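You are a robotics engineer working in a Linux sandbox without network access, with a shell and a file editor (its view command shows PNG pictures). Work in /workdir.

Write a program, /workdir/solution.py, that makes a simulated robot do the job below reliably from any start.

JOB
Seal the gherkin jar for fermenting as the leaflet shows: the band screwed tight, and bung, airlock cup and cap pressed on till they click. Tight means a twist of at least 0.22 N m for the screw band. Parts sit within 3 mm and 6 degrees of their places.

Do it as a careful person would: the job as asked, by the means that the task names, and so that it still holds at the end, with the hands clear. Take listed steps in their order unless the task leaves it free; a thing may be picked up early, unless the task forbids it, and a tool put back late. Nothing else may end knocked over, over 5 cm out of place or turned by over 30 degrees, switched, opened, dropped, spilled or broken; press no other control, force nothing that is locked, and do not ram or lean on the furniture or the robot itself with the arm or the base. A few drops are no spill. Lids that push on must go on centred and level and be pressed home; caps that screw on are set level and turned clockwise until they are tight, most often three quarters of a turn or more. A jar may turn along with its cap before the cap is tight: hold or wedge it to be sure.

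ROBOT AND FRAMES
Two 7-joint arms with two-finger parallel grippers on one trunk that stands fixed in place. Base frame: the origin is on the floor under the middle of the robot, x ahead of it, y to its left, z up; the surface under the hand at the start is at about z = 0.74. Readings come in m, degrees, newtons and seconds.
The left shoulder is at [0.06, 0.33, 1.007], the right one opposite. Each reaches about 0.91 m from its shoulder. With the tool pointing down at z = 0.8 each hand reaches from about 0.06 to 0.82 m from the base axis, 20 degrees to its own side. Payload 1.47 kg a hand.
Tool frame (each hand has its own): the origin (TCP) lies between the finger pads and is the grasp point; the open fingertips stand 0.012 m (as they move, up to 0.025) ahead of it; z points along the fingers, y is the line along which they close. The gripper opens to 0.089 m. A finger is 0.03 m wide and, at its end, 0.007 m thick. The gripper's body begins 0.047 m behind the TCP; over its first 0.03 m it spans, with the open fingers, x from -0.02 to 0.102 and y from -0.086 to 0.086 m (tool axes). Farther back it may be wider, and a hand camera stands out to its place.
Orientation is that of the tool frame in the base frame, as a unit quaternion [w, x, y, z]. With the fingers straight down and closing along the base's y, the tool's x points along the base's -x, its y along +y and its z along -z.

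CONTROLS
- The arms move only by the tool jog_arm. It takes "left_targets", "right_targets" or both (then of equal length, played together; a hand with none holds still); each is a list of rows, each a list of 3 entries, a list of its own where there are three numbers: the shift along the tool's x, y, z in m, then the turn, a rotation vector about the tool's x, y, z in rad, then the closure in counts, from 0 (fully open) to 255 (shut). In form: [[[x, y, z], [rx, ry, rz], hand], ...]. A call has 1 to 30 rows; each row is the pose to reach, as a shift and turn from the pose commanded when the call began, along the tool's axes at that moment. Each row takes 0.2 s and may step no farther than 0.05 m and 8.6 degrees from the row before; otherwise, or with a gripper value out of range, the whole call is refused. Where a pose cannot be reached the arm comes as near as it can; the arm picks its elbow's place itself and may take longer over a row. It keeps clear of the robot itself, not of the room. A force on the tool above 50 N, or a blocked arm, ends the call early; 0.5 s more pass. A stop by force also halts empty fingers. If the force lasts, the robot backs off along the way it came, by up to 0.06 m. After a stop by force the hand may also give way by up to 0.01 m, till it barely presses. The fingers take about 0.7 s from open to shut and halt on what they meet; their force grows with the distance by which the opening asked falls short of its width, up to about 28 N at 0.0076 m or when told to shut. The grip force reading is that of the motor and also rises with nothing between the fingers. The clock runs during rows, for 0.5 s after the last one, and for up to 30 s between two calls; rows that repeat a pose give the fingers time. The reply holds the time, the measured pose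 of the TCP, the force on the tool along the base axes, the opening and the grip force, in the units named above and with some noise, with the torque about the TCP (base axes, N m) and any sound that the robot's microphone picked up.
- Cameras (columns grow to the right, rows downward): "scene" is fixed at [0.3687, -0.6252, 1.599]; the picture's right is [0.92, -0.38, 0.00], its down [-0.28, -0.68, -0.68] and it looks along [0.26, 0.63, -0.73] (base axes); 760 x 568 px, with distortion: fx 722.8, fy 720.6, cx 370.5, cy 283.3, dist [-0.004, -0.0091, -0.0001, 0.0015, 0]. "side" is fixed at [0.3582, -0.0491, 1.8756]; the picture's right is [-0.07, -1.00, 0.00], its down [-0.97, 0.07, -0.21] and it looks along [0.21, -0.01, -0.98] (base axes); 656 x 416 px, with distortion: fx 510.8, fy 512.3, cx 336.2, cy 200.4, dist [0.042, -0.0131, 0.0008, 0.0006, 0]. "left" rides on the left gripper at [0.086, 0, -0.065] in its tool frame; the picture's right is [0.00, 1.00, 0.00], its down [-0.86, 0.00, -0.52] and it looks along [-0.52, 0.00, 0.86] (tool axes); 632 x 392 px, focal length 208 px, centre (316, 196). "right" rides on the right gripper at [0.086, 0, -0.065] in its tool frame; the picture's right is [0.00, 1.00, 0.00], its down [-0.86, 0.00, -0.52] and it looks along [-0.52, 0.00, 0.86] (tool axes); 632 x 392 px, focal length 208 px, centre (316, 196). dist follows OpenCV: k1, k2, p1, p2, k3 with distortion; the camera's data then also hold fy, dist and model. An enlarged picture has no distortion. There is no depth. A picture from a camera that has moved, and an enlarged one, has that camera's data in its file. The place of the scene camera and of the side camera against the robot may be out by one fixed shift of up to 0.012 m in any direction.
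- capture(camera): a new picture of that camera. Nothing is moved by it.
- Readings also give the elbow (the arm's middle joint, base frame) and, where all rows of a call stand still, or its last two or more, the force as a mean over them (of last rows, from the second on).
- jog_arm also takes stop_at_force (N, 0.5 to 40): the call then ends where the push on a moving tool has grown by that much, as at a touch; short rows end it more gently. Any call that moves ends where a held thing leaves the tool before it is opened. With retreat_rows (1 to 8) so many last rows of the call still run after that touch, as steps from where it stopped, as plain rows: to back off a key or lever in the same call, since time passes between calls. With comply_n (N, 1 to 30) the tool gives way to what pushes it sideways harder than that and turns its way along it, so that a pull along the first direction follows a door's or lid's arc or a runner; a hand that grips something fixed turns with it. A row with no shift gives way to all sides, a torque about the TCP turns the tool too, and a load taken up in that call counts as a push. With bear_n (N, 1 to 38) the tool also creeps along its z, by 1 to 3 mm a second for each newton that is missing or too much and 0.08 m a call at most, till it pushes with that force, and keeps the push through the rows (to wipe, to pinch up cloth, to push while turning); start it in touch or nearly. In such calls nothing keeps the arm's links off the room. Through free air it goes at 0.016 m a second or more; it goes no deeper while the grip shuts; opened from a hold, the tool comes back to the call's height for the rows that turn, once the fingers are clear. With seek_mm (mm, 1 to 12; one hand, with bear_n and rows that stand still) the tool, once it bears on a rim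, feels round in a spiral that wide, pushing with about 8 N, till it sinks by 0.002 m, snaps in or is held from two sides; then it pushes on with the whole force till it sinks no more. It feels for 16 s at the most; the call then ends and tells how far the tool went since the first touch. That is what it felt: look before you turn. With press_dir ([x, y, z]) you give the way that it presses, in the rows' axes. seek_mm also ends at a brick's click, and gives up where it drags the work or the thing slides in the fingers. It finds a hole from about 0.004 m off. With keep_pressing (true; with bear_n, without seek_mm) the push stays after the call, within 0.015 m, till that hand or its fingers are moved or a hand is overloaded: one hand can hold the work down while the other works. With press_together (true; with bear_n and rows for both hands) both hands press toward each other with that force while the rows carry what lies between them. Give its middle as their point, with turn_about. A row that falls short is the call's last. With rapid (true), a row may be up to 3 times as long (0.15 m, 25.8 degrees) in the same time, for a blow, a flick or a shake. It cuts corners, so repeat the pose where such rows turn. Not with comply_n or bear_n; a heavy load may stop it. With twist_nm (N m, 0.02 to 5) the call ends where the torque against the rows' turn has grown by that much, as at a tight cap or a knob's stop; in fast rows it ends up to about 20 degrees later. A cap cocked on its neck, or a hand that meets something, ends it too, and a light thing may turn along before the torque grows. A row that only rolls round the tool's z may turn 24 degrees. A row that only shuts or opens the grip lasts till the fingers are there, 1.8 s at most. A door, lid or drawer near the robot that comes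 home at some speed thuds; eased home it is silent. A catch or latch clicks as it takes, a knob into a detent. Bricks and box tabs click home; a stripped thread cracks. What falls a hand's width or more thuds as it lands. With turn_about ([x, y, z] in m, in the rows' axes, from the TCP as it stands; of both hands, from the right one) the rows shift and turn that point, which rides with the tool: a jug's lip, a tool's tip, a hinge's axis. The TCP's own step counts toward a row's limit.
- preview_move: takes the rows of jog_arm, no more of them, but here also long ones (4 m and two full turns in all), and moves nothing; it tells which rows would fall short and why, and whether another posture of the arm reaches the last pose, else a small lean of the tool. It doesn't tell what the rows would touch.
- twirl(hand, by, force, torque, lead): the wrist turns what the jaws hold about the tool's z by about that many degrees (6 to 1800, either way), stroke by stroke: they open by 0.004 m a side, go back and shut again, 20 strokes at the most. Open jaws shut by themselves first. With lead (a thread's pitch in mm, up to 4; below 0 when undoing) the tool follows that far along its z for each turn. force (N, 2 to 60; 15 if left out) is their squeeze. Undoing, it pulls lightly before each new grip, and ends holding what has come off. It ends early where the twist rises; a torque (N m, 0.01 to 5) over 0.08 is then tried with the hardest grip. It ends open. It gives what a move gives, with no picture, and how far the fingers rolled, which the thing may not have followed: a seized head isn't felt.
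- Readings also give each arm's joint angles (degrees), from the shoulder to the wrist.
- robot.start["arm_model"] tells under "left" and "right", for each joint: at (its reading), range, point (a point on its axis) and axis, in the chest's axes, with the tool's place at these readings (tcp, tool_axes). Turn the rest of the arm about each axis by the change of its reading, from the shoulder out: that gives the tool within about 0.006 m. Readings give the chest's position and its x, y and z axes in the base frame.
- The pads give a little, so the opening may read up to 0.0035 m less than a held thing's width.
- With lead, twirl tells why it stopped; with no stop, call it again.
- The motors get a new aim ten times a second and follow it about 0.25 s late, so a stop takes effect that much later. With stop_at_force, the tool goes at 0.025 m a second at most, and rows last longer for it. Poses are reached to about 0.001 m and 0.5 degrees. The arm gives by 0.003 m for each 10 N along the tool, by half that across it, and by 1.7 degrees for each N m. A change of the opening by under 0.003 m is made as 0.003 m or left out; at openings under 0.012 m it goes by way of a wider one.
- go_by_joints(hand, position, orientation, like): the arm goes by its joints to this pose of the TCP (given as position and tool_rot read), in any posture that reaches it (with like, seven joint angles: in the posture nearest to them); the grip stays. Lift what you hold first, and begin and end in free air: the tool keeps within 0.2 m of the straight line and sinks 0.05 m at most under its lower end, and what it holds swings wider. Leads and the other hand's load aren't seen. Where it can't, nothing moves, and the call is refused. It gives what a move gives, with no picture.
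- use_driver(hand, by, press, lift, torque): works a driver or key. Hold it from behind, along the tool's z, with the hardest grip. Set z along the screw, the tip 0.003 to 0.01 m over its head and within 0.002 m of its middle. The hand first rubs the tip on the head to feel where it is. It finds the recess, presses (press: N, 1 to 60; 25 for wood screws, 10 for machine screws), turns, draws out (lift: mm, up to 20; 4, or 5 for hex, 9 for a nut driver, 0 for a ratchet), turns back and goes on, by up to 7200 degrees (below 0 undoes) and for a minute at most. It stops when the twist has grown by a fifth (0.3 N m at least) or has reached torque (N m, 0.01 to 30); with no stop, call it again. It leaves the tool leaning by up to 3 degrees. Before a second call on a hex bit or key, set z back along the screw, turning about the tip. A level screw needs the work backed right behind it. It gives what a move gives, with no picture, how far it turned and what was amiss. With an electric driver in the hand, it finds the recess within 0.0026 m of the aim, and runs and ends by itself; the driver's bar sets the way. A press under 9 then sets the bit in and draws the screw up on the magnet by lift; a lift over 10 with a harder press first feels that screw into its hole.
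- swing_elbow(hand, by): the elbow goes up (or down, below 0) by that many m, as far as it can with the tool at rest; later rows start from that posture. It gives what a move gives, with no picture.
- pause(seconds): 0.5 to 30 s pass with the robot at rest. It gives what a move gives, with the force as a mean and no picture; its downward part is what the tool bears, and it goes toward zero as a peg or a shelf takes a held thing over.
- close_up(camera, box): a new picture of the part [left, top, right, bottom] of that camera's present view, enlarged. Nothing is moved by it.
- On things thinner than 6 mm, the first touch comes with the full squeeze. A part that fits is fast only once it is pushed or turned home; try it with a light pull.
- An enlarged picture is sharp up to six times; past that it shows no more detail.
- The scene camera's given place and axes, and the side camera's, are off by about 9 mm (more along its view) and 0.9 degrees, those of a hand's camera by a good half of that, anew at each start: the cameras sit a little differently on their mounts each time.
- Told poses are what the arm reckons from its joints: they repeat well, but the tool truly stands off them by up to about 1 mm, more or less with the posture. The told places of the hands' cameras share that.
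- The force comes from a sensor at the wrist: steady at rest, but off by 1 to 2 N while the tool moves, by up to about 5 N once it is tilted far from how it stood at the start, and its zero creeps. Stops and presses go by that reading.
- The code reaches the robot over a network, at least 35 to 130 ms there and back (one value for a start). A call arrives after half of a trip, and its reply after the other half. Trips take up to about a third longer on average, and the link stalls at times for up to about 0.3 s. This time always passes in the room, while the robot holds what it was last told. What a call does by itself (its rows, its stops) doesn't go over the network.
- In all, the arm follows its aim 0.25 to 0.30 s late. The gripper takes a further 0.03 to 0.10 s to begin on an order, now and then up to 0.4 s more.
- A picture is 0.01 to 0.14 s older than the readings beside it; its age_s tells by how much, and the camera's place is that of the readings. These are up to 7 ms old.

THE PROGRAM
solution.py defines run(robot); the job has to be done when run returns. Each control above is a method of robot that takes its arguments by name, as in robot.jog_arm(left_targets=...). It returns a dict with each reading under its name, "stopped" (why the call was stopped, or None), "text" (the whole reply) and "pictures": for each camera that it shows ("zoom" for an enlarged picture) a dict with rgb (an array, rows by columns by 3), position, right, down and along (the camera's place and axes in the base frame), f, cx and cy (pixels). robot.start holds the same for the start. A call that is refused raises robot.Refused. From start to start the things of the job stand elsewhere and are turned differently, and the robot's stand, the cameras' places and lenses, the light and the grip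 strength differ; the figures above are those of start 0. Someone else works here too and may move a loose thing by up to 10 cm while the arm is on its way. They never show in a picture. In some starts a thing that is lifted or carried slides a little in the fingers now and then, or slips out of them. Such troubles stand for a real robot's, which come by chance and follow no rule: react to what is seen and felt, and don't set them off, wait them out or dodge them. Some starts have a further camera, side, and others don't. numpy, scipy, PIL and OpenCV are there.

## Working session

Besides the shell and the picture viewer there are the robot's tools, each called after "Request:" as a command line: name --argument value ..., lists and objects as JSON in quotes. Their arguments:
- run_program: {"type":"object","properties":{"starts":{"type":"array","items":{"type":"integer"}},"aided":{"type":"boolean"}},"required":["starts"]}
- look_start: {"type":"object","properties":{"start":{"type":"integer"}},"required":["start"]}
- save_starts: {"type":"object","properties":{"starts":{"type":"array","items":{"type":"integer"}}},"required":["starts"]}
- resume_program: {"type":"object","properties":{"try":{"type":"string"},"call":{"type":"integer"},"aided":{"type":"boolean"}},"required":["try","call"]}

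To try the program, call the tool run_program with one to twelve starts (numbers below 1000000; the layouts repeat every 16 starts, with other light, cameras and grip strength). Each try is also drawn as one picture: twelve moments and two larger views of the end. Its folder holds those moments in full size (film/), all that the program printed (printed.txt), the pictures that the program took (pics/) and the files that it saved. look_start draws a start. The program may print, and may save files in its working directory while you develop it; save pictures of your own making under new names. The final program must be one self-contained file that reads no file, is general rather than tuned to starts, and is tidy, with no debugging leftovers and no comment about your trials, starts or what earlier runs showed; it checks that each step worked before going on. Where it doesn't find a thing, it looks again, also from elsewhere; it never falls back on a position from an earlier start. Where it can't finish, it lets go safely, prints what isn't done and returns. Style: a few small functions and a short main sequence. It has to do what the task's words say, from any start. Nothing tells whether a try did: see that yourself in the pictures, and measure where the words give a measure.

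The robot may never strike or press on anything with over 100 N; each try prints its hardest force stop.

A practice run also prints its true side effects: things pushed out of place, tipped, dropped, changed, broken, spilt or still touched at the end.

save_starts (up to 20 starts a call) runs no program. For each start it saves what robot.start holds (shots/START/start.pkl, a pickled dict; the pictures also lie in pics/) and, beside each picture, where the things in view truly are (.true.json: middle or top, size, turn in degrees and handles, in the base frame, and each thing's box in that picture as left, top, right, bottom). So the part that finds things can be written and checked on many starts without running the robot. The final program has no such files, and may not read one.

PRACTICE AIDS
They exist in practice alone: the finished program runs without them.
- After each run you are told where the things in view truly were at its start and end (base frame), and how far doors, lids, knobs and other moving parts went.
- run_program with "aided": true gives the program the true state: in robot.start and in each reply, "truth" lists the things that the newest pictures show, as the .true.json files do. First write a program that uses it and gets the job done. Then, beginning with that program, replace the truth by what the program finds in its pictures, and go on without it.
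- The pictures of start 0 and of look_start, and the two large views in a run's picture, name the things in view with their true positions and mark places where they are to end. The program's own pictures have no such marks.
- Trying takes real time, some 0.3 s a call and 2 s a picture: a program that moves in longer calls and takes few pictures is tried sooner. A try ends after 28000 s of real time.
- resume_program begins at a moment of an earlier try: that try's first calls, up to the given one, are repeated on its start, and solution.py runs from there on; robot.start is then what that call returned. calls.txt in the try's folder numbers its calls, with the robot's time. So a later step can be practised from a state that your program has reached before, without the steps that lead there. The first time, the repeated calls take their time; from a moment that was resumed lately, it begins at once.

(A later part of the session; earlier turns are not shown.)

```bash
cd /workdir && cat src/*.py
```

```text
"""Seal the gherkin jar: weight, seal, lid, band, bung, airlock cup, bell and cap, in that order.

Lengths are in metres unless a table says mm. A pose is a 4 x 4 matrix. Every part is round: its
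frame has the origin in the middle of its underside and z along its axis, upward once fitted.
"""
import re
from collections import Counter, namedtuple
from contextlib import suppress
from copy import copy
from dataclasses import dataclass, replace
from functools import cached_property, lru_cache
from itertools import combinations, islice, permutations, product

import cv2
import numpy as np
from scipy import ndimage
from scipy.spatial import cKDTree
from scipy.spatial.transform import Rotation

MM = 0.001
DEG = np.pi / 180
X, Y, Z = np.eye(3)
TABLE, BOARD = 0.740, 0.754  # heights of their tops
HOVER = 0.045

# Half cross-sections: (radius, height) in mm, counter-clockwise round the material.
PROFILES = {
    "jar": [(0, 0), (46, 0), (49, 4), (49, 95), (42.1, 115), (26.15, 125), (26.15, 150), (22, 150), (22, 124),
            (0, 124)],
    "weight": [(0, 0), (17.8, 0), (19.45, 1.9), (19.45, 9.55), (18.45, 11), (7, 11), (7, 22), (6, 23), (0, 23)],
    "seal": [(17.95, 0), (20.3, 0), (21.4, 1), (21.4, 7), (26, 7), (26, 10), (18.65, 10), (17.95, 9.15)],
    "lid": [(12, 0), (16.8, 0), (16.8, 6), (26, 6), (26, 9), (12, 9), (12, 20), (8.65, 20), (7.4, 18.8), (7.4, 6),
            (12, 6)],
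    "band": [(27.5, 0), (29.8, 0), (29.8, 18), (19.4, 18), (19.4, 15.9), (27.5, 15.9)],
    "bung": [(4.3, 0), (6.4, 0), (7.1, 1), (7.1, 10), (11.5, 10), (11.5, 20), (5.85, 20), (4.3, 18.55)],
    "cup": [(0, 0), (4, 0), (4, 16), (7, 16), (7, 28), (16.9, 28), (16.9, 82), (14.3, 82), (14.3, 31), (0, 31)],
    "fill line": [(16.9, 52), (17.25, 52), (17.25, 53.1), (16.9, 53.1)],
    "bell": [(9.4, 0), (11, 0), (11, 44.75), (10, 46), (0, 46), (0, 43), (8.4, 43), (8.4, 1)],
    "cap": [(17.5, 0), (20.15, 0), (20.15, 12.75), (19.2, 14), (0, 14), (0, 11), (17.5, 11)],
}

# Where the pads can take a part, first from above, then from below: its width there, the lowest and the highest
# place, and how far off its axis, in mm.
GRIPS = {
    "jar": [(57, 125, 150, 0)],
    "weight": [(14, 15, 22, 0), (38.9, 1, 10, 0)],
    "seal": [(9.5, 6, 10, 21.2), (5, 0, 6, 19)],
    "lid": [(24, 9, 20, 0), (52, 5.5, 9.5, 0)],
    "band": [(59.6, 4, 18, 0), (59.6, 0, 14, 0)],
    "bung": [(23, 10, 20, 0), (14.2, 0, 10, 0)],
    "cup": [(33.7, 30, 80, 0), (33.7, 29, 70, 0), (14, 16, 28, 0)],
    "bell": [(22, 10, 36, 0), (22, 0, 30, 0)],
    "cap": [(40.3, 0, 13, 0), (40.3, 0, 13, 0)],
}

# seat: height over the jar's foot once fitted. squeeze: how much less than its width the jaws are asked to
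# open. drop: how far over its seat it is let go. proud: how far over its seat it may stand before it is
# pressed or screwed home. All in mm. lean: the most that the tool may lean while fitting it, in degrees.
Kind = namedtuple("Kind", "seat squeeze drop proud lean")
KINDS = {
    "jar": Kind(0, 20, 0, 0, 90),
    "weight": Kind(124, 9, 0, 14, 10),
    "seal": Kind(143, 6, 4.5, 10, 40),
    "lid": Kind(147, 9, 0, 4, 30),
    "band": Kind(140, 9, 0, 10, 30),
    "bung": Kind(157, 7, 0, 9, 30),
    "cup": Kind(161, 9, 0, 10, 100),
    "bell": Kind(192, 9, 26, 4, 20),
    "cap": Kind(232, 9, 0, 8, 30),
}
PARTS = list(KINDS)[1:]
CLEAR = {"jar": 0.15, "cup": 0.1}  # the share of their edges that doesn't show


# ---------------------------------------------------------------- geometry

def norm(v):
    return np.linalg.norm(v, axis=-1)


def unit(v):
    return np.asarray(v) / (norm(v)[..., None] + 1e-12)


def angle(a, b):
    return np.arccos(np.clip(a @ b, -1, 1))


def shift(v):
    pose = np.eye(4)
    pose[:3, 3] = v
    return pose


def turn(vector, about=(0, 0, 0)):
    pose = np.eye(4)
    pose[:3, :3] = cv2.Rodrigues(np.asarray(vector, float))[0]
    pose[:3, 3] = about - pose[:3, :3] @ about
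    return pose


def turn_vector(pose):
    return Rotation.from_matrix(pose[:3, :3]).as_rotvec()


def swing(a, b):
    """The shortest turn that takes direction a to direction b."""
    across = np.cross(a, b)
    return angle(a, b) * (unit(across) if norm(across) > 1e-9 else X)


def inverse(pose):
    return np.linalg.inv(pose)


def apply(pose, points):
    return np.asarray(points) @ pose[:3, :3].T + pose[:3, 3]


def raised(pose, height):
    return shift(Z * height) @ pose


def backed(hand, distance=HOVER):
    """The hand drawn back as straight up as its fingers can slide off a part."""
    return shift(distance * unit(Z - hand[2, 1] * hand[:3, 1])) @ hand


def origin(pose):
    return pose[..., :3, 3]


def axis(pose):
    return pose[..., :3, 2]


def tilt(pose):
    """Degrees between a pose's axis and straight up."""
    return angle(axis(pose), Z) / DEG


def lattice(xs, ys, zs):
    return np.stack(np.meshgrid(xs, ys, zs, indexing="ij"), -1).reshape(-1, 3)


def span(reach, step):
    return np.arange(-round(reach / step), round(reach / step) + 1) * step


# ---------------------------------------------------------------- shapes

def size(name):
    """Radius and height of a part."""
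    return np.max(PROFILES[name], 0) * MM


def extent(name):
    """Radius of the ball that holds a part."""
    return np.hypot(*size(name) * [1, 0.5])


def middle(name, pose):
    return apply(pose, Z * size(name)[1] / 2)


def mouth(name, pose):
    return apply(pose, Z * size(name)[1])


def bounds(name, pose):
    """Low and high corner of the box that holds a part."""
    radius, height = size(name)
    half = abs(axis(pose)) * height / 2 + np.sqrt(np.maximum(1 - axis(pose) ** 2, 0)) * radius
    return np.array([middle(name, pose) - half, middle(name, pose) + half])


def fingertip(gap):
    """How far the fingertips stand ahead of the TCP at this opening."""
    gaps, tips = [0, 8, 17, 37, 47, 58, 72, 81, 89], [24.8, 25.2, 25.4, 24.5, 23.4, 21.6, 18.3, 15.4, 12]
    return np.interp(gap / MM, gaps, tips) * MM


def hand_boxes(gap):
    """The hand as boxes (low and high corner) in the tool frame: fingers, ribs, knuckles, links, body, camera."""
    g, t = gap / 2 / MM, fingertip(gap) / MM
    side = np.array([[(-15.5, g, t - 39), (15.5, g + 7.2, t)], [(-8, g + 7, t - 40), (8, g + 14, t - 11)],
                     [(-14, g + 3, t - 58), (14, g + 24, t - 39)], [(-14, g + 3, -85), (14, 47 + 0.9 * g, t - 56)]])
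    mirrored = np.sort(side * [1, -1, 1], 1)
    rest = [[(-24, -50, -85), (26, 50, -46)], [(-40, -52, -165), (40, 52, -85)],
            [(-60, -19, -128), (-30, 19, -84)], [(70, -14, -102), (108, 14, -62)], [(40, -6, -140), (80, 6, -95)]]
    return np.concatenate([np.stack([side, mirrored], 1).reshape(-1, 2, 3), rest]) * MM


@lru_cache(None)
def hand_points(gap, coarse=1):
    """Points all over the hand (tool frame), and the room that each has to keep."""
    points, room = [], []
    for number, (low, high) in enumerate(hand_boxes(gap)):
        spacing, margin = (4 * MM, 0) if number < 4 else (11 * MM, 6 * MM)
        grid = lattice(*[np.linspace(a, b, int((b - a) / spacing / coarse) + 2) for a, b in zip(low, high)])
        points.extend(grid[((grid == low) | (grid == high)).any(1)])
        room.extend([margin] * (len(points) - len(room)))
    return np.array(points), np.array(room)


@lru_cache(None)
def distance_map(name):
    """Signed distances to a part over its half cross-section, in cells of a quarter mm from 20 mm under it."""
    cells = np.zeros((760, 280), np.uint8)
    cv2.fillPoly(cells, [np.rint(np.add(PROFILES[name], [0, 20]) * 4).astype(np.int32)], 1)
    return (ndimage.distance_transform_edt(1 - cells) - ndimage.distance_transform_edt(cells)) * MM / 4


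def part_distance(name, points):
    """How far points (part frame) are outside a part."""
    rows, columns = points[..., 2] * 4 / MM + 80.5, np.hypot(points[..., 0], points[..., 1]) * 4 / MM + 0.5
    row, column = np.clip(rows, 0, 759), np.minimum(columns, 279)
    return distance_map(name)[row.astype(int), column.astype(int)] + np.hypot(rows - row, columns - column) * MM / 4


def box_distance(points, low, high):
    beyond = np.maximum(np.subtract(low, points), points - high)
    return norm(np.maximum(beyond, 0)) + np.minimum(beyond.max(-1), 0)


# ---------------------------------------------------------------- fitting outlines to pictures

CAMERA_MOUNT = shift([0.086, 0, -0.065]) @ turn(-31.12 * DEG * Y) @ turn(90 * DEG * Z)
FOCAL, FRAME = 207.7, np.array([632, 392])
DIRECTIONS = 12
SHIFTS, UPRIGHT = np.eye(6)[:3], np.eye(6)[[0, 1, 5]]


class View:
    """What a hand's camera sees from a pose of that hand. `load` lists boxes around what the hand holds."""

    def __init__(self, hand, mount, gap, load=()):
        self.hand, self.pose, self.gap, self.load = hand, hand @ mount, gap, load
        self.rgb, self.f, self.centre = None, FOCAL, FRAME / 2

    def from_hand(self):
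        """The same view of what the hand holds, with the tool frame in place of the base frame."""
        view = copy(self)
        view.hand, view.pose, view.load = np.eye(4), inverse(self.hand) @ self.pose, ()
        return view

    def project(self, points):
        v = (points - origin(self.pose)) @ self.pose[:3, :3]
        return v[..., :2] / np.maximum(v[..., 2:], 0.005) * self.f + self.centre

    def scale(self, point):
        """Pixels per metre at that point."""
        return self.f / max((point - origin(self.pose)) @ axis(self.pose), 0.02)

    def shows(self, points):
        """Which points lie in the picture and not behind the hand."""
        uv = self.project(points)
        seen = np.all((uv > 2) & (uv < FRAME - 3), -1)
        eye, local = apply(inverse(self.hand), origin(self.pose)), apply(inverse(self.hand), points)
        for low, high in (*hand_boxes(self.gap)[:10], *self.load):
            a, b = (low - eye) / (local - eye + 1e-12), (high - eye) / (local - eye + 1e-12)
            enter, leave = np.minimum(a, b).max(-1), np.maximum(a, b).min(-1)
            seen &= (enter > leave) | (enter > 1) | (leave < 0)
        return seen

    @cached_property
    def edges(self):
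        """Edge points to a fraction of a pixel, their normals' angles and their strengths (0 to 1)."""
        gx, gy = (ndimage.gaussian_filter(self.rgb, (1.1, 1.1, 0), order) for order in ((0, 1, 0), (1, 0, 0)))
        a, b = (gx * gx - gy * gy).sum(2), 2 * (gx * gy).sum(2)
        power = np.sqrt(np.hypot(a, b))
        floor = max(1.5, 2.5 * np.percentile(power, 35))
        v, u = np.nonzero(power > floor)
        normal, here = np.arctan2(b[v, u], a[v, u]) / 2, power[v, u]
        du, dv = np.cos(normal), np.sin(normal)
        before, after = (ndimage.map_coordinates(power, [v + k * dv, u + k * du], order=1) for k in (-1, 1))
        ridge = (here > before) & (here > after)
        step = 0.5 * (before - after) / np.minimum(before - 2 * here + after, -1e-6)
        edges = np.c_[u + step * du, v + step * dv, normal, np.minimum(here / (2.5 * floor), 1)][ridge]
        if not len(edges):  # A blank picture gets one edge of no strength, so that fits to it simply fail.
            edges = np.zeros((1, 4))
        return edges[:, :2], edges[:, 2], edges[:, 3]

    @cached_property
    def edge_tree(self):
        uv, normal, strength = self.edges
        return cKDTree(edge_keys(uv, normal, strength))

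    def edge_maps(self, blur):
        """For each direction, a map that is near 1 within about `blur` pixels of such an edge."""
        uv, normal, strength = self.edges
        u, v = np.clip(np.rint(uv), 0, FRAME - 1).astype(int).T
        maps = np.zeros((DIRECTIONS, *FRAME[::-1]), np.float32)
        for k, (least, worth) in product(range(DIRECTIONS), ((0.55, 0.6), (0.99, 1))):
            chosen = (np.cos(2 * (normal - k * np.pi / DIRECTIONS)) > 0.82) & (strength > least)
            empty = np.ones(FRAME[::-1], np.uint8)
            empty[v[chosen], u[chosen]] = 0
            distance = cv2.distanceTransform(empty, cv2.DIST_L2, 3)
            maps[k] = np.maximum(maps[k], worth / (1 + (np.minimum(distance, 99) / blur) ** 2))
        return maps


def edge_keys(uv, normal, strength):
    return np.c_[uv, 4 * np.cos(2 * normal), 4 * np.sin(2 * normal), 3 * (1 - strength)]


def outline(name, eye, spacing):
    """Points and tangents of the rims and contours of a part that face the eye (part frame)."""
    corners = np.array(PROFILES[name]) * MM
    sides = np.roll(corners, -1, 0) - corners
    normals = unit(sides)[:, ::-1] * [1, -1]
    far, bearing = np.hypot(*eye[:2]), np.arctan2(eye[1], eye[0])
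    points, tangents = [], []
    for (r, z), side, normal, previous in zip(corners, sides, normals, np.roll(normals, 1, 0)):
        a = np.linspace(0, 2 * np.pi, int(2 * np.pi * r / spacing), endpoint=False)
        sight = np.c_[far * np.cos(a - bearing) - r, np.full(len(a), eye[2] - z)]
        front, back = sight @ normal > 0, sight @ previous > 0
        a = a[front != back if normal @ previous > 0.74 or name == "fill line" else front | back]
        points.append(np.c_[r * np.cos(a), r * np.sin(a), np.full(len(a), z)])
        tangents.append(np.c_[-np.sin(a), np.cos(a), 0 * a])
        grazing = (normal[0] * r - normal[1] * (eye[2] - z)) / (normal[0] * far + 1e-12)
        if abs(grazing) < 1 and normal[0] > 0:
            count = int(norm(side) * np.sqrt(1 - grazing ** 2) * far / norm(eye - Z * z) / spacing)
            steps = (np.arange(count)[:, None] + 0.5) / max(count, 1)
            for a in bearing + np.arccos(grazing) * np.array([-1, 1]):
                plane = np.array([[np.cos(a), np.sin(a), 0], Z])
                points.append(((r, z) + steps * side) @ plane)
                tangents.append(np.tile(unit(side) @ plane, (count, 1)))
    return np.concatenate(points), np.concatenate(tangents)


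def part_model(names, coarse=1):
    """A function that gives the edges that a view shows of these parts, fitted together, for a pose of the first."""
    places = {name: Z * (KINDS[name].seat - KINDS[names[0]].seat) * MM for name in names}
    if "cup" in places:
        places["fill line"] = places["cup"]

    def model(view, pose):
        eye, edges = apply(inverse(pose), origin(view.pose)), []
        for name, place in places.items():
            spacing = coarse * np.hypot(*size(name)) / (7 if name == "fill line" else 16)
            points, tangents = outline(name, eye - place, spacing)
            points += place
            rays = points + unit(eye - points) * np.geomspace(0.8 * MM, 2 * extent(name), 60)[:, None, None]
            seen = view.shows(apply(pose, points))
            for other in {name, *places.keys() - CLEAR.keys()}:
                seen &= part_distance(other, rays - places[other]).min(0) > -0.3 * MM
            edges.append(np.array([apply(pose, points[seen]), tangents[seen] @ pose[:3, :3].T]))
        return np.concatenate(edges, 1)
    return model


def drawn(view, points, tangents):
    """Where edge points fall in a view, and the angles of their normals there."""
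    uv = view.project(points)
< truncated lines 356-1263 >
... the jar, best first, and how far it has to be lifted on the way."""
    start = origin(scene.poses["jar"]) * [1, 1, 0] + BOARD * Z
    spots = apply(scene.board, lattice(span(0.075, 0.005), span(0.24, 0.005), [0]))
    near, far = scene.from_shoulders(spots)
    free = scene.from_things(np.linspace(start, spots, 25) + 0.008 * Z, "jar") - size("jar")[0]
    blocked = free.min(0) < np.minimum(free[0] - MM, 0.005)
    crowding = 0
    for name in scene.poses.keys() - scene.stack:
        point = middle(name, scene.poses[name])
        wanted = 0.3 if name == hemmed else np.interp(scene.from_shoulders(point)[0], [0.55, 0.75], [0.1, 0.17])
        crowding += np.maximum(wanted - norm(spots - point), 0)
    costs = 0.3 * norm(spots - start) + np.maximum(far - 0.65, 0) + 2 * crowding + 0.15 * blocked
    good = (near < 0.641) & (far < 0.83) & (free[-1] > 0.008)
    return [(spots[k], 0.055 if blocked[k] else 0.004) for k in np.argsort(costs) if good[k]]


def move_jar(scene, hemmed=None):
    """Stand the jar within reach of both hands, out of the way of the loose parts and far from one that it hems in."""
    jar, sag = scene.poses["jar"], 0.006
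    sunk = BOARD - jar[2, 3] + size("jar")[0] * norm(axis(jar)[:2])
    laden = any(scene.is_over_jar(name, scene.poses[name]) for name in scene.poses.keys() - scene.stack)
    for spot, lift in jar_spots(scene, hemmed)[:60:10]:
        if laden or jar_is_handy(scene) and norm(spot - origin(jar)) < 0.015:
            break
        if plan := plan_move(scene, "jar", [shift(spot)], (80, 90) if "cup" in scene.stack else (0, 60)):
            grasp(scene, plan)
            plan.arm.move(raised(plan.take, lift + sunk + sag), raised(plan.put, lift + sag), step=0.005)
            plan.arm.move(plan.put, step=0.002)
            let_go(scene, plan)
            scene.poses["jar"] = sight(scene, plan.arm, "jar", shift(spot)).pose
            plan.arm.move(scene.aloft(plan.arm, plan.put))
            break
    if not jar_stands(scene):
        raise Trouble("the jar doesn't stand upright on the board")
    scene.centre_on(mouth("jar", scene.poses["jar"]))


def stage(scene, name):
    """Move a part to a spot where it is easier to take; tells whether that could be done."""
    if plan := plan_staging(scene, name):
        goal = plan.put @ plan.hold
        take(scene, plan)
        set_down(scene, plan, goal)
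    return plan is not None


# ---------------------------------------------------------------- fitting a part

GOES_ON = {"weight": "jar", "seal": "jar", "lid": "seal", "band": "lid",
           "bung": "lid", "cup": "bung", "bell": "cup", "cap": "cup"}

# The opening of the jaws that press a part home, and the force.
PRESSES = {"seal": (0.036, 35), "lid": (0.012, 20), "bung": (0.008, 38), "cup": (0.018, 38), "cap": (0.014, 38)}
CLICKING, LOOSE = ("bung", "cup", "cap"), ("weight", "seal", "bell")
TIGHT = 0.33  # N m, well over the 0.22 that is asked


def over_stack(scene, plan, height):
    """The tool's pose that has the part over its seat, and that high over all that is on the jar."""
    seat = scene.seat(plan.name)
    return raised(aim(plan, seat), scene.top() - seat[2, 3] + height)


def measure_stack(scene, plan):
    """Measure the jar's place by what a part goes on, with the hand as it is when it brings that part."""
    arm, base = plan.arm, GOES_ON[plan.name]
    arm.move(arm.leaned(over_stack(scene, plan, 0.04)))
    scene.centre_on(mouth(base, sight(scene, arm, base, scene.seat(base), level=base != "cup").pose))


def look_ahead(scene, plan):
    """Measure the jar with the empty hand, so that the part needn't be held up meanwhile."""
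    arm = plan.arm
    scene.use(arm)
    arm.move(scene.aloft(arm, plan.put))
    arm.grip(plan.width + SPARE)
    measure_stack(scene, plan)
    arm.move(scene.aloft(arm, plan.put))


def fetch(scene, name):
    """Get a part into a hand so that it can be fitted; if need be, by way of the other hand or a better spot."""
    staged = False
    for _ in range(4):
        if plan := plan_fitting(scene, name):
            look_ahead(scene, plan)
            take(scene, plan)
            return plan
        if tipped(scene.poses[name]) and name != "cup" and (plans := plan_passing(scene, name)):
            look_ahead(scene, plans[1])
            pass_over(scene, *plans)
            return plans[1]
        staged = not staged and stage(scene, name)
        if not staged:
            move_jar(scene, hemmed=name)
        find(scene, name)
    raise Trouble(f"no hand can take the {name} as it lies")


def lower_in(scene, plan):
    """Lower the held part into its place; tells whether it went in."""
    name, arm, kind = plan.name, plan.arm, KINDS[plan.name]
    check_hold(plan)
    home = aim(plan, scene.seat(name))
    arm.settle(over_stack(scene, plan, 0.006))
    met = arm.touch(raised(home, -3 * MM), force=2, step=MM)
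    for options in ({"rows": 8}, {"rows": 2, "seek_mm": 3}):
        if name not in LOOSE and arm.pose[2, 3] - home[2, 3] > (kind.proud - 1) * MM:
            arm.press(10, **options)
    return met and arm.pose[2, 3] - home[2, 3] < max(kind.proud, kind.drop + 3) * MM


def put_on(scene, plan):
    """Carry the held part over the jar, and leave it in its place."""
    name, arm = plan.name, plan.arm
    carry(scene, plan, over_stack(scene, plan, 0.02))
    for _ in range(3):
        if lower_in(scene, plan):
            if name not in LOOSE:
                scene.centre_on(origin(arm.pose @ plan.hold))
            return let_go(scene, plan)
        arm.move(raised(arm.pose, 0.03))
        measure_stack(scene, plan)
    raise Trouble(f"the {name} doesn't go into its place")


def is_on(scene, name):
    """Whether the part was last seen in its place, if perhaps not yet pressed or screwed home."""
    off = inverse(scene.seat(name)) @ scene.poses[name]
    return norm(off[:2, 3]) < 0.005 and abs(off[2, 3]) < (KINDS[name].proud + 1.5) * MM and tilt(off) < 10


def hand_over_jar(scene, height, gap):
    """Bring the nearer hand upright over the jar; gives it and its pose with the fingertips at that height."""
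    point = origin(scene.poses["jar"]) + (height + fingertip(gap)) * Z
    arm = scene.arms_for(point)[0]
    hand = arm.facing(point) @ DOWN
    scene.use(arm)
    scene.lift(arm)
    arm.move(scene.aloft(arm, hand))
    arm.grip(gap)
    arm.settle(raised(hand, max(scene.top() - BOARD - height, 0) + 0.018))
    return arm, hand


def centre_seal(scene):
    """The seal is as wide as the neck, so closing the jaws on both, from two sides, centres it."""
    arm, hand = hand_over_jar(scene, 0.142, 0.066)
    for twist in (45, -45):
        arm.touch(hand @ turn(twist * DEG * Z))
        arm.grip(0.051)
        arm.grip(0.066)
    scene.centre_on(origin(arm.pose))


def press_home(scene, name):
    """Press a part down with the fingertips, till it clicks if it is one that does."""
    def is_home():
        return name not in CLICKING or any(arm.clicks for arm in scene.arms)

    gap, force = PRESSES[name]
    arm, hand = hand_over_jar(scene, KINDS[name].seat * MM + size(name)[1], gap)
    if not arm.touch(raised(hand, -0.005), step=2 * MM):
        raise Trouble(f"the {name} isn't under the fingertips")
    arm.push(force)
    if not is_home():
        arm.press(force, rows=30)
    arm.jog([raised(arm.pose, 0.02)] * 4)
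    arm.move(arm.leaned(backed(hand)))
    if not is_home():
        raise Trouble(f"the {name} didn't click")


def hold_jar(arm, hand):
    """Grip the jar's shoulder from the side."""
    arm.grip(0.09)
    arm.move(*way_out(hand)[:0:-1])
    if arm.touch(way_out(hand)[0], force=4):
        raise Trouble("the fingers met something on their way to the jar")
    arm.touch(hand, force=6)
    arm.grip(0.075)


def way_out(hand):
    return [raised(hand @ shift(-back * Z), up) for back, up in ((0, 0.008), (0.09, 0.008), (0.12, 0.1))]


def turn_band(arm, start):
    """Turn the band, stroke by stroke, till it is tight. The first stroke also pushes it onto the thread."""
    for stroke in range(12):
        arm.grip(0.05)
        push = MM * Z * (stroke == 0)
        arm.jog([arm.pose @ turn(5 * k * DEG * Z) @ shift(min(k, 4) * push) for k in range(1, 21)], twist_nm=0.15)
        stiff = arm.stopped
        arm.grip(0.071)
        arm.move(shift(origin(arm.pose) - origin(start)) @ start)
        if stiff and tighten(arm):
            return
    raise Trouble("the band doesn't get tight")


def tighten(arm):
    """Turn on by single degrees; tells whether the twist came up to what is wanted."""
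    slack, twist = arm.torque[2], 0
    arm.grip(0)
    for _ in range(15):
        arm.jog([arm.pose @ turn(DEG * Z)])
        twist = arm.torque[2] - slack
        if twist > TIGHT:
            break
    arm.grip(0.071)
    return twist > TIGHT


def screw_band(scene):
    """One hand holds the jar while the other turns the band."""
    arm, hand = hand_over_jar(scene, 0.145, 0.071)
    holder, = set(scene.arms) - {arm}
    frame = holder.facing(origin(hand)) @ turn(holder.sign * 45 * DEG * Z)
    start = frame @ turn(50 * DEG * Z) @ DOWN
    hold = raised(frame, BOARD + 0.126 - frame[2, 3]) @ DOWN @ turn(90 * DEG * Y) @ shift(-0.003 * Z)
    arm.settle(raised(start, 0.03))
    if arm.touch(start):
        raise Trouble("the fingers met something on their way to the band")
    try:
        hold_jar(holder, hold)
        turn_band(arm, start)
    finally:
        holder.grip(0.09)
        holder.move(*way_out(holder.pose))
        scene.park(holder)
    arm.move(backed(start), backed(hand))


def check_seat(scene, name, home=True):
    """Look from close by whether a part sits level and at its height; or, before it is home, nearly so."""
    seat = scene.seat(name)
    proud, lean = (3.5 * MM, 6) if home else ((KINDS[name].proud + 1.5) * MM, 10)
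    arm = scene.arms_for(origin(seat))[0]
    scene.use(arm)
    scene.lift(arm)
    arm.move(arm.leaned(arm.facing([*seat[:2, 3], scene.top() + 0.07]) @ DOWN))
    fit = sight(scene, arm, name, raised(seat, 0 if home else proud / 2))
    scene.poses[name] = fit.pose
    if evidence(scene, name, fit) < FAIR or abs(fit.pose[2, 3] - seat[2, 3]) > proud or tilt(fit.pose) > lean:
        raise Trouble(f"the {name} isn't seated")
    if home and name not in ("weight", "bell"):
        scene.centre_on(middle(name, fit.pose))


def slide_bell(arm, top, way):
    """Reach into the cup with a corner of the shut fingers and drag the bell by its top.

    Turning it to and fro meanwhile makes it slide rather than tip.
    """
    hover = arm.pose
    hand = arm.facing(top + way / 2) @ DOWN @ turn(45 * DEG * Y) @ shift([0.0155, 0, -fingertip(0)])
    drag = [shift(min(k / 18, 1) * way) @ turn(15 * DEG * np.sin(min(k / 12, 2) * np.pi) * Z, top)
            for k in range(1, 27)]
    arm.grip(0)
    arm.move(raised(hand, 0.04))
    arm.settle(raised(hand, 0.01))
    arm.touch(raised(hand, -0.003), force=2, step=0.5 * MM)
    arm.jog([raised(arm.pose, -MM)] * 3)
    arm.jog([step @ arm.pose for step in drag])
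    arm.jog([raised(arm.pose, 0.002 * k) for k in range(1, 8)])
    arm.move(raised(arm.pose, 0.03), hover)
    arm.grip(0.03)


def centre_bell(scene):
    """The bell slides the last bit by itself and may land against the cup's wall."""
    arm = scene.arms_for(origin(scene.seat("bell")))[0]
    for _ in range(5):
        views = close_views(scene, arm, "bell", scene.seat("bell"))
        bell, cup = (fit_near([name], views, scene.seat(name), level=True) for name in ("bell", "cup"))
        if min(bell.share, cup.share) < LIKELY:
            raise Trouble("the bell isn't to be seen in the cup")
        top = mouth("bell", bell.pose)
        way = (mouth("cup", cup.pose) - top) * [1, 1, 0]
        if norm(way) < 1.4 * MM:
            return
        slide_bell(arm, top, unit(way) * min(norm(way), 3.5 * MM))
    raise Trouble("the bell stays off centre")


def fit_on(scene, name):
    if name == PARTS[0] or not jar_is_handy(scene):
        move_jar(scene)
    scene.centre_on(mouth("jar", scene.poses["jar"]))
    if not is_on(scene, name):
        for arm in scene.arms:
            arm.clicks = 0
        put_on(scene, fetch(scene, name))
    scene.stack.append(name)
    if name not in LOOSE:
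        check_seat(scene, name, home=False)
    if name == "seal":
        centre_seal(scene)
    if name == "band":
        screw_band(scene)
    if name in PRESSES:
        press_home(scene, name)
    check_seat(scene, name)
    if name == "bell":
        centre_bell(scene)
    for arm in scene.arms:
        scene.park(arm)


# ---------------------------------------------------------------- the job

def put_away(scene, plan):
    """Set a held part down at the nearest place that the arm manages: a free spot, or where it was taken."""
    name, arm, taken = plan.name, plan.arm, scene.poses[plan.name]
    goals = [goal for tip in resting_tips(scene, name) for goal in resting_poses(scene, name, tip)]
    goals += [] if scene.is_over_jar(name, taken) else [taken]
    for goal in sorted(goals, key=lambda goal: norm((middle(name, goal) - origin(arm.pose))[:2]).round(2)):
        put = approach(scene, arm, name, goal, inverse(plan.hold), plan.width + SPARE, 0)
        if put is not None and arm.is_holding():
            try:
                set_down(scene, replace(plan, put=put), goal, doubt=extent(name))
            except Trouble:
                scene.park(arm)


def empty_hand(arm):
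    """Lower whatever a hand holds till it rests on something, and loosen the fingers."""
    with suppress(Trouble):
        if arm.is_holding():
            arm.touch(raised(arm.pose, TABLE - arm.pose[2, 3]))
    with suppress(Trouble):
        arm.grip(arm.gap + 0.004)
    arm.load = ()


def clear_hands(scene):
    """Draw both hands back; one that still holds a part goes last, and puts it away."""
    carrier = scene.carried and scene.carried.arm
    for arm in sorted(scene.arms, key=lambda arm: arm is carrier):
        arm.update()
        if arm is carrier and arm.is_holding():
            put_away(scene, scene.carried)
        empty_hand(arm)
        scene.park(arm)
    scene.carried = None


def keep_trying(scene, name):
    for attempt in range(8):
        try:
            if attempt or name not in scene.poses:
                find(scene, "jar")
                find(scene, name)
            return fit_on(scene, name)
        except Trouble as trouble:
            print(f"{name}: {trouble}")
            clear_hands(scene)
            scene.stack = [part for part in scene.stack if part != name]
    raise Trouble(f"the {name} could not be fitted")


def run(robot):
    scene = Scene(robot)
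    try:
        survey(scene)
        for name in PARTS:
            keep_trying(scene, name)
        print("The jar is sealed.")
    except Trouble as trouble:
        print(f"Stopped: {trouble}. Not fitted: {', '.join(name for name in PARTS if name not in scene.stack)}.")
    finally:
        clear_hands(scene)
```

```bash
cd /workdir && cat src/c_arm.py src/d_scene.py
```

```text
# ---------------------------------------------------------------- moving an arm

DOWN = turn(np.pi * X)
ARM_LENGTH = 0.638  # the most that is asked from shoulder to wrist
ELBOW_UP = [0, -25, 0, 125, 0, 80, 0]

# Balls that cover the forearm: how far back from the wrist and how far aside, then their radii.
FOREARM = [(-0.06, 0), (0, 0), (0.06, 0), (0.12, 0), *product((0, 0.06), (-0.06, 0.06))]
FOREARM_RADII = [0.055] + [0.07] * 4 + [0.06] * 4

# Edges of a finger that its hand's camera sees: both ends in mm (y from the pad, z from the tip), points.
FINGER_EDGES = [((-11, 0.2, -1.3), (9, 0.2, -1.24), 10), ((-14.9, 0.2, -33), (-14.88, 0.2, -6), 14),
                ((15.9, 7.1, -11), (15.9, 7.1, -5), 4), ((14.2, 3, -0.67), (14.2, 6, -0.67), 4),
                ((8, 14.03, -28), (8, 13.85, -15), 6)]


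class Trouble(Exception):
    """A step went wrong; the message says how."""


class Arm:
    def __init__(self, robot, side):
        self.robot, self.side = robot, side
        self.sign = 1 if side == "left" else -1
        self.shoulder = np.array([0.06, 0.33 * self.sign, 1.007])
        self.rest = shift([0.35, 0.43 * self.sign, 1.08]) @ DOWN
        self.mount, self.closure, self.clicks, self.load = CAMERA_MOUNT, 0, 0, ()
        self.update()

    def call(self, control, **arguments):
        try:
            return getattr(self.robot, control)(**arguments)
        except self.robot.Refused as refusal:
            raise Trouble(f"{control} was refused ({refusal})") from None

    def read(self, reply):
        keys = "position", "tool_rot", "ft_torque", "finger_gap", "gripper_force", "joint angles"
        position, rotation, self.torque, self.gap, self.squeeze, self.joints = (
            np.array(reply[f"{self.side}_{key}"]) for key in keys)
        self.pose = shift(position) @ turn(Rotation.from_quat(np.roll(rotation, -1)).as_rotvec())
        self.text, self.stopped = reply["text"], reply["stopped"]
        self.clicks += len(re.findall("heard.*(snap|click)", self.text))

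    def update(self):
        self.read(self.call("pause", seconds=0.5))

    def rows(self, poses):
        """Poses as rows for this hand, reckoned from where it now stands."""
        steps = [inverse(self.pose) @ pose for pose in poses]
        rows = [[origin(step).tolist(), turn_vector(step).tolist(), self.closure] for step in steps]
        return {f"{self.side}_targets": rows}

    def jog(self, poses, **options):
        self.read(self.call("jog_arm", **self.rows(poses), **options))
        if "out of reach" in self.text:
            raise Trouble(f"the {self.side} arm fell short")

    def bearing(self, point):
        return np.arctan2(point[1] - self.shoulder[1], point[0] - self.shoulder[0])

    def facing(self, point):
        """The frame at that point with x away from the shoulder and z up."""
        return shift(point) @ turn(self.bearing(point) * Z)

    def lean_and_twist(self, pose):
        """The tool's lean from straight down, and its twist from where the last joint reads zero."""
        lean, bearing = swing(-Z, axis(pose)), self.bearing(origin(pose))
        ahead = turn(-lean)[:3, :3] @ pose[:3, 0]
        return lean, (np.arctan2(ahead[1], ahead[0]) - bearing + np.pi) % (2 * np.pi) - np.pi, bearing

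    def wrist(self, pose):
        flange = origin(pose) - 0.247 * axis(pose)
        return flange - 0.076 * unit(np.cross(axis(pose), np.cross(flange - self.shoulder, axis(pose))))

    def forearm(self, pose):
        """Middles of balls that cover the flange, the forearm and the housing on either side of the wrist."""
        wrist = self.wrist(pose)
        back = unit(self.shoulder - wrist)
        aside = unit(np.cross(back, axis(pose)))
        return np.r_[[origin(pose) - 0.2 * axis(pose)], wrist + np.array(FOREARM) @ [back, aside]]

    def spans(self, pose):
        return norm(self.wrist(pose) - self.shoulder) < ARM_LENGTH

    def leaned(self, pose):
        """The pose, with the tool leaning outward as much as the arm needs to get there."""
        across = np.cross(unit((origin(pose) - self.shoulder) * [1, 1, 0]), Z)
        poses = [turn(lean * DEG * across, origin(pose)) @ pose for lean in range(0, 61, 3)]
        return next(filter(self.spans, poses), poses[-1])

    def path(self, start, end, step=0.04):
        """Poses from one to the other, turning the way round that the wrist allows."""
        ends = []
        for pose in (start, end):
            lean, twist, bearing = self.lean_and_twist(pose)
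            ends.append(np.r_[origin(pose), lean, twist + bearing])
        change = ends[1] - ends[0]
        count = int(max(norm(change[:3]) / step, (norm(change[3:6]) + abs(change[6])) / 0.145)) + 1
        return [shift(v[:3]) @ turn(v[3:6]) @ turn(v[6] * Z) @ DOWN for v in np.linspace(*ends, count + 1)[1:]]

    def route(self, stops, step=0.04):
        return [pose for start, end in zip(stops, stops[1:]) for pose in self.path(start, end, step)]

    def can_move(self, *targets):
        poses = self.route([self.pose, *targets])
        stops = [k for k, pose in enumerate(poses) if any(np.allclose(pose, target, atol=1e-5) for target in targets)]
        chosen = np.union1d(stops, np.linspace(0, len(poses) - 1, 30 - len(stops)).astype(int))
        return "every row is in reach" in self.call("preview_move", **self.rows([poses[k] for k in chosen]))["text"]

    def move(self, *targets, step=0.04):
        """Go through free air by way of these poses."""
        poses = self.route([self.pose, *targets], step)
        for first in range(0, len(poses), 30):
            self.jog(poses[first:first + 30])
            if self.stopped:
                raise Trouble(f"the {self.side} arm was {self.stopped}")

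    def settle(self, target):
        """Go to a pose and take out what error is left."""
        for _ in range(4):
            self.move(target, step=0.02)
            if norm(origin(self.pose) - origin(target)) < 0.25 * MM:
                return

    def touch(self, target, force=3, step=3 * MM):
        """Creep toward a pose; tells whether something was met on the way."""
        step = max(step, norm(origin(target) - origin(self.pose)) / 29)
        self.jog(self.path(self.pose, target, step), stop_at_force=force)
        if self.load and not self.is_holding():
            raise Trouble(f"the {self.side} hand lost what it held")
        return self.stopped is not None

    def downward(self):
        """The way to push down. The arm gives way outward under a load, so it leans inward."""
        return unit(-Z - 0.13 * self.facing(origin(self.pose))[:3, 0])

    def press(self, force, rows=10, **options):
        """Bear down with a steady force, then ease off."""
        down = (self.downward() @ self.pose[:3, :3]).tolist()
        self.jog([self.pose] * rows, bear_n=force, press_dir=down, **options)
        if not self.stopped:
            self.jog([self.pose] * 6, bear_n=1, press_dir=down)

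    def push(self, force):
        """Push down at a slow, even pace up to that force, so that a part slides home without a jolt."""
        if not self.touch(shift(0.048 * self.downward()) @ self.pose, force, step=MM):
            self.press(force)

    def grip(self, gap):
        self.closure = int(np.clip(round((89.8 - gap / MM) / 0.355), 0, 255))
        self.jog([self.pose] * 2)

    def is_holding(self):
        return self.squeeze > 2.5 and self.gap > 0.6 * MM

    def is_twisted(self):
        """Whether the wrist is bent back or turned over, from where the arm runs into its joints' limits."""
        return self.joints[5] < 10 or abs(self.joints[4]) > 125

    def home(self):
        """Go by the joints to the rest pose with the elbow up; if that is refused, lean the tool and ask again."""
        orientation = np.roll(Rotation.from_matrix(self.rest[:3, :3]).as_quat(), 1)
        for lean in (20, 40, 60, 0):
            with suppress(Trouble):
                return self.read(self.call("go_by_joints", hand=self.side, position=origin(self.rest).tolist(),
                                           orientation=orientation.tolist(), like=ELBOW_UP))
            with suppress(Trouble):
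                self.move(self.rest @ turn(lean * DEG * Y))

    def view(self, hand):
        return View(hand, self.mount, float(self.gap), self.load)

    def picture(self, box=None):
        if box is None:
            picture = self.call("capture", camera=self.side)["pictures"][self.side]
        else:
            picture = self.call("close_up", camera=self.side, box=[float(edge) for edge in box])["pictures"]["zoom"]
        camera = Rotation.from_matrix(np.c_[picture["right"], picture["down"], picture["along"]])
        view = self.view(shift(origin(self.pose)) @ turn(camera.as_rotvec()) @ turn(-turn_vector(CAMERA_MOUNT)))
        view.rgb = picture["rgb"].astype(np.float32)
        view.f, view.centre = picture["f"], np.r_[picture["cx"], picture["cy"]] - 0.5
        return view

    def look(self, point, radius):
        """An enlarged view of the ball of that radius about the point."""
        x, y, depth = apply(inverse(self.pose @ self.mount), point)
        half = FRAME / 2 * np.clip(2 * FOCAL * radius * norm([x, y, depth]) / depth ** 2 / FRAME[1], 1 / 5, 1)
        centre = np.clip(FRAME / 2 + FOCAL * np.array([x, y]) / depth, half, FRAME - half)
        return self.picture([*(centre - half), *(centre + half)])

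    def calibrate(self):
        """Find how the hand's camera sits on its mount, from its view of the fingers against the table."""
        for place in ([0.37, 0.3, 1.05], [0.35, 0.4, 1.0], [0.4, 0.2, 1.05]):
            self.move(shift(np.multiply(place, [1, self.sign, 1])) @ DOWN @ turn(48 * DEG * Y))
            views = []
            for gap in (17, 37, 58, 90):
                self.grip(gap * MM)
                views.append(self.picture([180, 190, 452, 359]).from_hand())
            start, = scan(finger_model, views, [np.eye(4)], lattice(*[span(17 * MM, MM)] * 3), MM, 1)
            fit = refine(finger_model, views, start, widths=(6, 6, 4, 4, 3, 2, 1.5, 1, 1, 1))
            if fit.share > 0.75:
                self.mount = inverse(fit.pose) @ self.mount
                return
        raise Trouble(f"the {self.side} camera doesn't show the fingers")


def finger_model(view, pose):
    points, tangents = [], []
    for (first, last, count), mirror in product(FINGER_EDGES, ([1, 1, 1], [1, -1, 1])):
        points.extend((np.linspace(first, last, count) * MM + [0, view.gap / 2, fingertip(view.gap)]) * mirror)
        tangents.extend([unit(np.subtract(last, first)) * mirror] * count)
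    return apply(pose, points), tangents @ pose[:3, :3].T


# ---------------------------------------------------------------- what is where

PEGS = [(0.035, -0.13, 0.016), (0.035, -0.23, 0.007), (-0.07, -0.13, 0.007)]  # their tops, from the board's middle
BEARINGS = [(-35, 35, -85, 85, -60, 60, 0, -120, 120), (-100, 10, 100, -20, 60, -60)]
SURE, FAIR, LIKELY = 0.62, 0.55, 0.42  # share of a part's edges: ends a search, will do, confirms what is expected

# Mean and spread of log(red / green), log(green / blue) and log(brightness), taking the board as grey.
COLOURS = {
    "jar": [(0, 0.52, -0.94), (0.08, 0.15, 0.3)],
    "weight": [(-0.25, -0.17, -0.33), (0.1, 0.08, 0.3)],
    "seal": [(0.95, 0.2, -0.5), (0.3, 0.18, 0.4)],
    "lid": [(0.05, -0.02, 0.37), (0.06, 0.06, 0.14)],
    "band": [(0.3, 0.68, -0.4), (0.12, 0.16, 0.45)],
    "bung": [(0.06, 0, -1.35), (0.1, 0.1, 0.35)],
    "cup": [(-0.09, -0.13, -0.17), (0.05, 0.05, 0.25)],
    "bell": [(0.38, 1.2, -0.5), (0.15, 0.25, 0.5)],
    "cap": [(0.98, 0.06, -0.37), (0.3, 0.18, 0.4)],
}


class Scene:
    """The arms, and the poses of the things as they were last seen."""

    def __init__(self, robot):
        self.arms = [Arm(robot, "right"), Arm(robot, "left")]
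        self.board = self.leaflet = self.carried = None
        self.poses, self.stack, self.overviews, self.tries = {}, ["jar"], [], Counter()

    def arms_for(self, point):
        return sorted(self.arms, key=lambda arm: norm(point - arm.shoulder))

    def seat(self, name):
        return self.poses["jar"] @ shift(Z * KINDS[name].seat * MM)

    def centre_on(self, point):
        """Take the jar to stand upright on the board under this point."""
        self.poses["jar"] = shift([*point[:2], BOARD])

    def is_over_jar(self, name, pose):
        """Whether a part at that pose is in the jar's neck or on top of it."""
        offset = middle(name, pose) - origin(self.poses["jar"])
        return norm(offset[:2]) < 0.045 and offset[2] > 0.11

    def group(self, name):
        """The part, and those that are looked for together with it."""
        if name == "jar":
            return [part for part in self.stack if part != "weight"]
        return [name, "band"] if name == "lid" and "band" in self.stack else [name]

    def top(self):
        return BOARD + max(KINDS[name].seat * MM + size(name)[1] for name in self.stack)

    def from_shoulders(self, points):
        """Level distances to the nearer and to the farther shoulder."""
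        return np.sort([norm((points - arm.shoulder)[..., :2]) for arm in self.arms], 0)

    def from_board(self, points):
        """How far points are outside the board's outline."""
        return box_distance(apply(inverse(self.board), points), (-0.13, -0.3, -9), (0.13, 0.3, 9))

    def from_leaflet(self, points):
        return box_distance(apply(inverse(self.leaflet), points), (-0.155, -0.22, -0.3), (0.16, 0.22, 0.003))

    def from_things(self, points, but=None):
        """How far points are from the things that stand on the table and the board."""
        on_board = apply(inverse(self.board), points)
        pegs = [box_distance(on_board - peg, (-0.011, -0.011, -0.02), (0.011, 0.011, 0)) for peg in PEGS]
        parts = [part_distance(name, apply(inverse(self.seat(name)), points)) if name in self.stack
                 else part_distance(name, apply(inverse(pose), points)) - 3 * MM
                 for name, pose in self.poses.items() if name not in (self.stack if but == "jar" else [but])]
        return np.min([*pegs, *parts, self.from_leaflet(points)], 0)

    def from_all(self, points, but=None):
        board = box_distance(apply(inverse(self.board), points), (-0.133, -0.303, -1), (0.133, 0.303, 0))
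        return np.min([self.from_things(points, but), board, points[..., 2] - TABLE], 0)

    def aloft(self, arm, hand, over=0.1):
        """The pose over this one from which the hand can travel over everything."""
        hover = backed(hand)
        return arm.leaned(raised(hover, max(self.top() + over - hover[2, 3], 0)))

    def lift(self, arm):
        if arm.pose[2, 3] < self.top() + 0.06:
            arm.move(arm.leaned(backed(arm.pose)), self.aloft(arm, arm.pose), step=0.02)

    def park(self, arm):
        """Lift a hand clear of things and take it to its rest, which also untwists the arm."""
        if arm.is_twisted() or norm(origin(arm.pose) - origin(arm.rest)) > 0.01:
            with suppress(Trouble):
                self.lift(arm)
            with suppress(Trouble):
                arm.move(arm.rest)
            arm.home()

    def use(self, arm):
        """Make room for this arm, and untwist it."""
        for other in self.arms:
            if other is not arm or arm.is_twisted():
                self.park(other)


def look_around(scene):
    """Take wide views of the table from both hands."""
    scene.overviews = []
    for arm in scene.arms:
        scene.use(arm)
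        for x, y in ((0.5, 0.1), (0.68, 0.28), (0.46, 0.32)):
            arm.move(shift([x, y * arm.sign, 1.07]) @ DOWN @ turn(40 * DEG * Y))
            scene.overviews.append(arm.picture())


def find_sheet(views, length, width, guess):
    """Find a rectangle of known height and slope anywhere on the table."""
    model = sheet_model(length, width)
    poses = [shift(y * Y) @ turn(yaw * Z, origin(guess)) @ guess
             for y, yaw in product(span(0.5, 0.1), span(15 * DEG, 3 * DEG))]
    starts = scan(model, views, poses, lattice(span(0.16, 0.008), span(0.05, 0.008), [0]), 0.008, 10)
    fits = [refine(model, views, start, UPRIGHT, widths=(6, 4, 3, 2, 1.5, 1, 1)) for start in starts]
    return max(fits, key=lambda fit: fit.score).pose


def colours_at(view, points):
    return cv2.remap(view.rgb, view.project(points).astype(np.float32), None, cv2.INTER_LINEAR)


def likely_places(scene, name):
    """Where the wide views show the colour of a part, the likeliest first."""
    xs, ys = span(0.33, 0.003), span(0.57, 0.003)
    grid = apply(scene.board, lattice(xs, ys, [0.055 if name == "jar" else 0.008])).reshape(len(xs), len(ys), 3)
    board = apply(scene.board, lattice(span(0.12, 0.01), span(0.29, 0.01), [0]))[None]
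    mean, spread = COLOURS[name]
    likeness = np.zeros(grid.shape[:2])
    for view in scene.overviews:
        grey = np.median(colours_at(view, board)[view.shows(board)], 0)
        tint = np.log((colours_at(view, grid) / grey + 0.05) / 1.05) @ [[1, 0, 1 / 3], [-1, 1, 1 / 3], [0, -1, 1 / 3]]
        likeness += np.exp(-norm((tint - mean) / spread) ** 2 / 2) * view.shows(grid)
    likeness *= (scene.from_leaflet(grid) > 0) & (scene.from_shoulders(grid)[0] < 0.92)
    likeness = ndimage.gaussian_filter(likeness, 0.8 * size(name)[0] / 0.003)
    peaks = (likeness == ndimage.maximum_filter(likeness, 9)) & (likeness > 0.15 * likeness.max())
    taken = [middle(other, pose) for other, pose in scene.poses.items() if other not in scene.stack]
    places = grid[peaks][np.argsort(-likeness[peaks])]
    return [place for place in places if all(norm((place - point)[:2]) > 0.025 for point in taken)][:4]


def view_pair(scene, name, point, bearings):
    """Two enlarged views of a place from above, from the first bearings that nothing stands in the way of."""
    arm = scene.arms_for(point)[0]
    scene.use(arm)
    facing = arm.facing([*point[:2], max(1.06, point[2] + 0.12)])
    tool = DOWN @ turn(40 * DEG * Y)
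    poses = [arm.leaned(facing @ shift(apply(turn(bearing * DEG * Z), -0.15 * X)) @ tool) for bearing in bearings]
    poses.sort(key=lambda pose: not arm.spans(pose) or scene.from_things(
        np.linspace(point, origin(pose @ arm.mount), 40)[4:], name).min() < size(name)[0])
    views = []
    for pose in poses[:2]:
        arm.move(pose)
        views.append(arm.look(point, extent(name) + 0.02))
    return views


def ways_to_lie(name, point):
    """Poses of a part with its widest place at a point, for all directions of its axis."""
    widest = np.mean([z for r, z in PROFILES[name] if r * MM >= size(name)[0]]) * MM
    poses = []
    for tip in np.arange(0, 21, 5) * DEG if name == "jar" else np.arange(0, 181, 15) * DEG:
        count = int(np.sin(tip) * max(24, extent(name) / 1.4 / MM)) + 1
        for bearing in np.linspace(0, 2 * np.pi, count, endpoint=False):
            poses.append(shift(point) @ turn(bearing * Z) @ turn(tip * Y) @ shift(-Z * widest))
    return poses


def inspect(scene, name, point, bearings):
    views = view_pair(scene, name, point, bearings)
    shifts = lattice(span(0.018, 0.003), span(0.018, 0.003), span(0.018, 0.003))
    rough = fit_part(scene.group(name), views, ways_to_lie(name, point), shifts, keep=8, blur=1.5 * MM)
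    return right_way_round(name, views, fit_near(scene.group(name), views, rough.pose))


def sightings(scene, name, known):
    """Fits of a part where it was last seen, where the wide views hint and on the jar; then again from elsewhere."""
    for again, bearings in enumerate(BEARINGS):
        if known is not None:
            views = view_pair(scene, name, middle(name, known), bearings)
            yield right_way_round(name, views, fit_near(scene.group(name), views, known))
        if again or known is not None:
            look_around(scene)
        for place in likely_places(scene, name) + ([] if name == "jar" else [middle(name, scene.seat(name))]):
            yield inspect(scene, name, place, bearings)


def evidence(scene, name, fit):
    """A fit's share of edges, given that clear things show fewer and that rims on the jar pass for some."""
    return fit.share + (CLEAR[name] if name in CLEAR else -0.1 * scene.is_over_jar(name, fit.pose))


def find(scene, name):
    best, pose = FAIR, None
    for fit in sightings(scene, name, scene.poses.pop(name, None)):
        if evidence(scene, name, fit) > best:
            best, pose = evidence(scene, name, fit), fit.pose
        if best > SURE:
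            break
    if pose is None:
        raise Trouble(f"the {name} is nowhere to be seen")
    scene.poses[name] = pose


def survey(scene):
    for arm in scene.arms:
        arm.home()
    for arm in scene.arms:
        arm.calibrate()
    look_around(scene)
    scene.board = find_sheet(scene.overviews, 0.26, 0.6, shift([0.66, 0, BOARD]))
    scene.leaflet = find_sheet(scene.overviews, 0.297, 0.42, shift([0.9, 0, 0.876]) @ turn(-60 * DEG * Y))
    find(scene, "jar")
    for name in ("cap", "bell", "bung", "cup", "weight", "seal", "band", "lid"):
        with suppress(Trouble):  # It is looked for again when its turn comes.
            find(scene, name)
```

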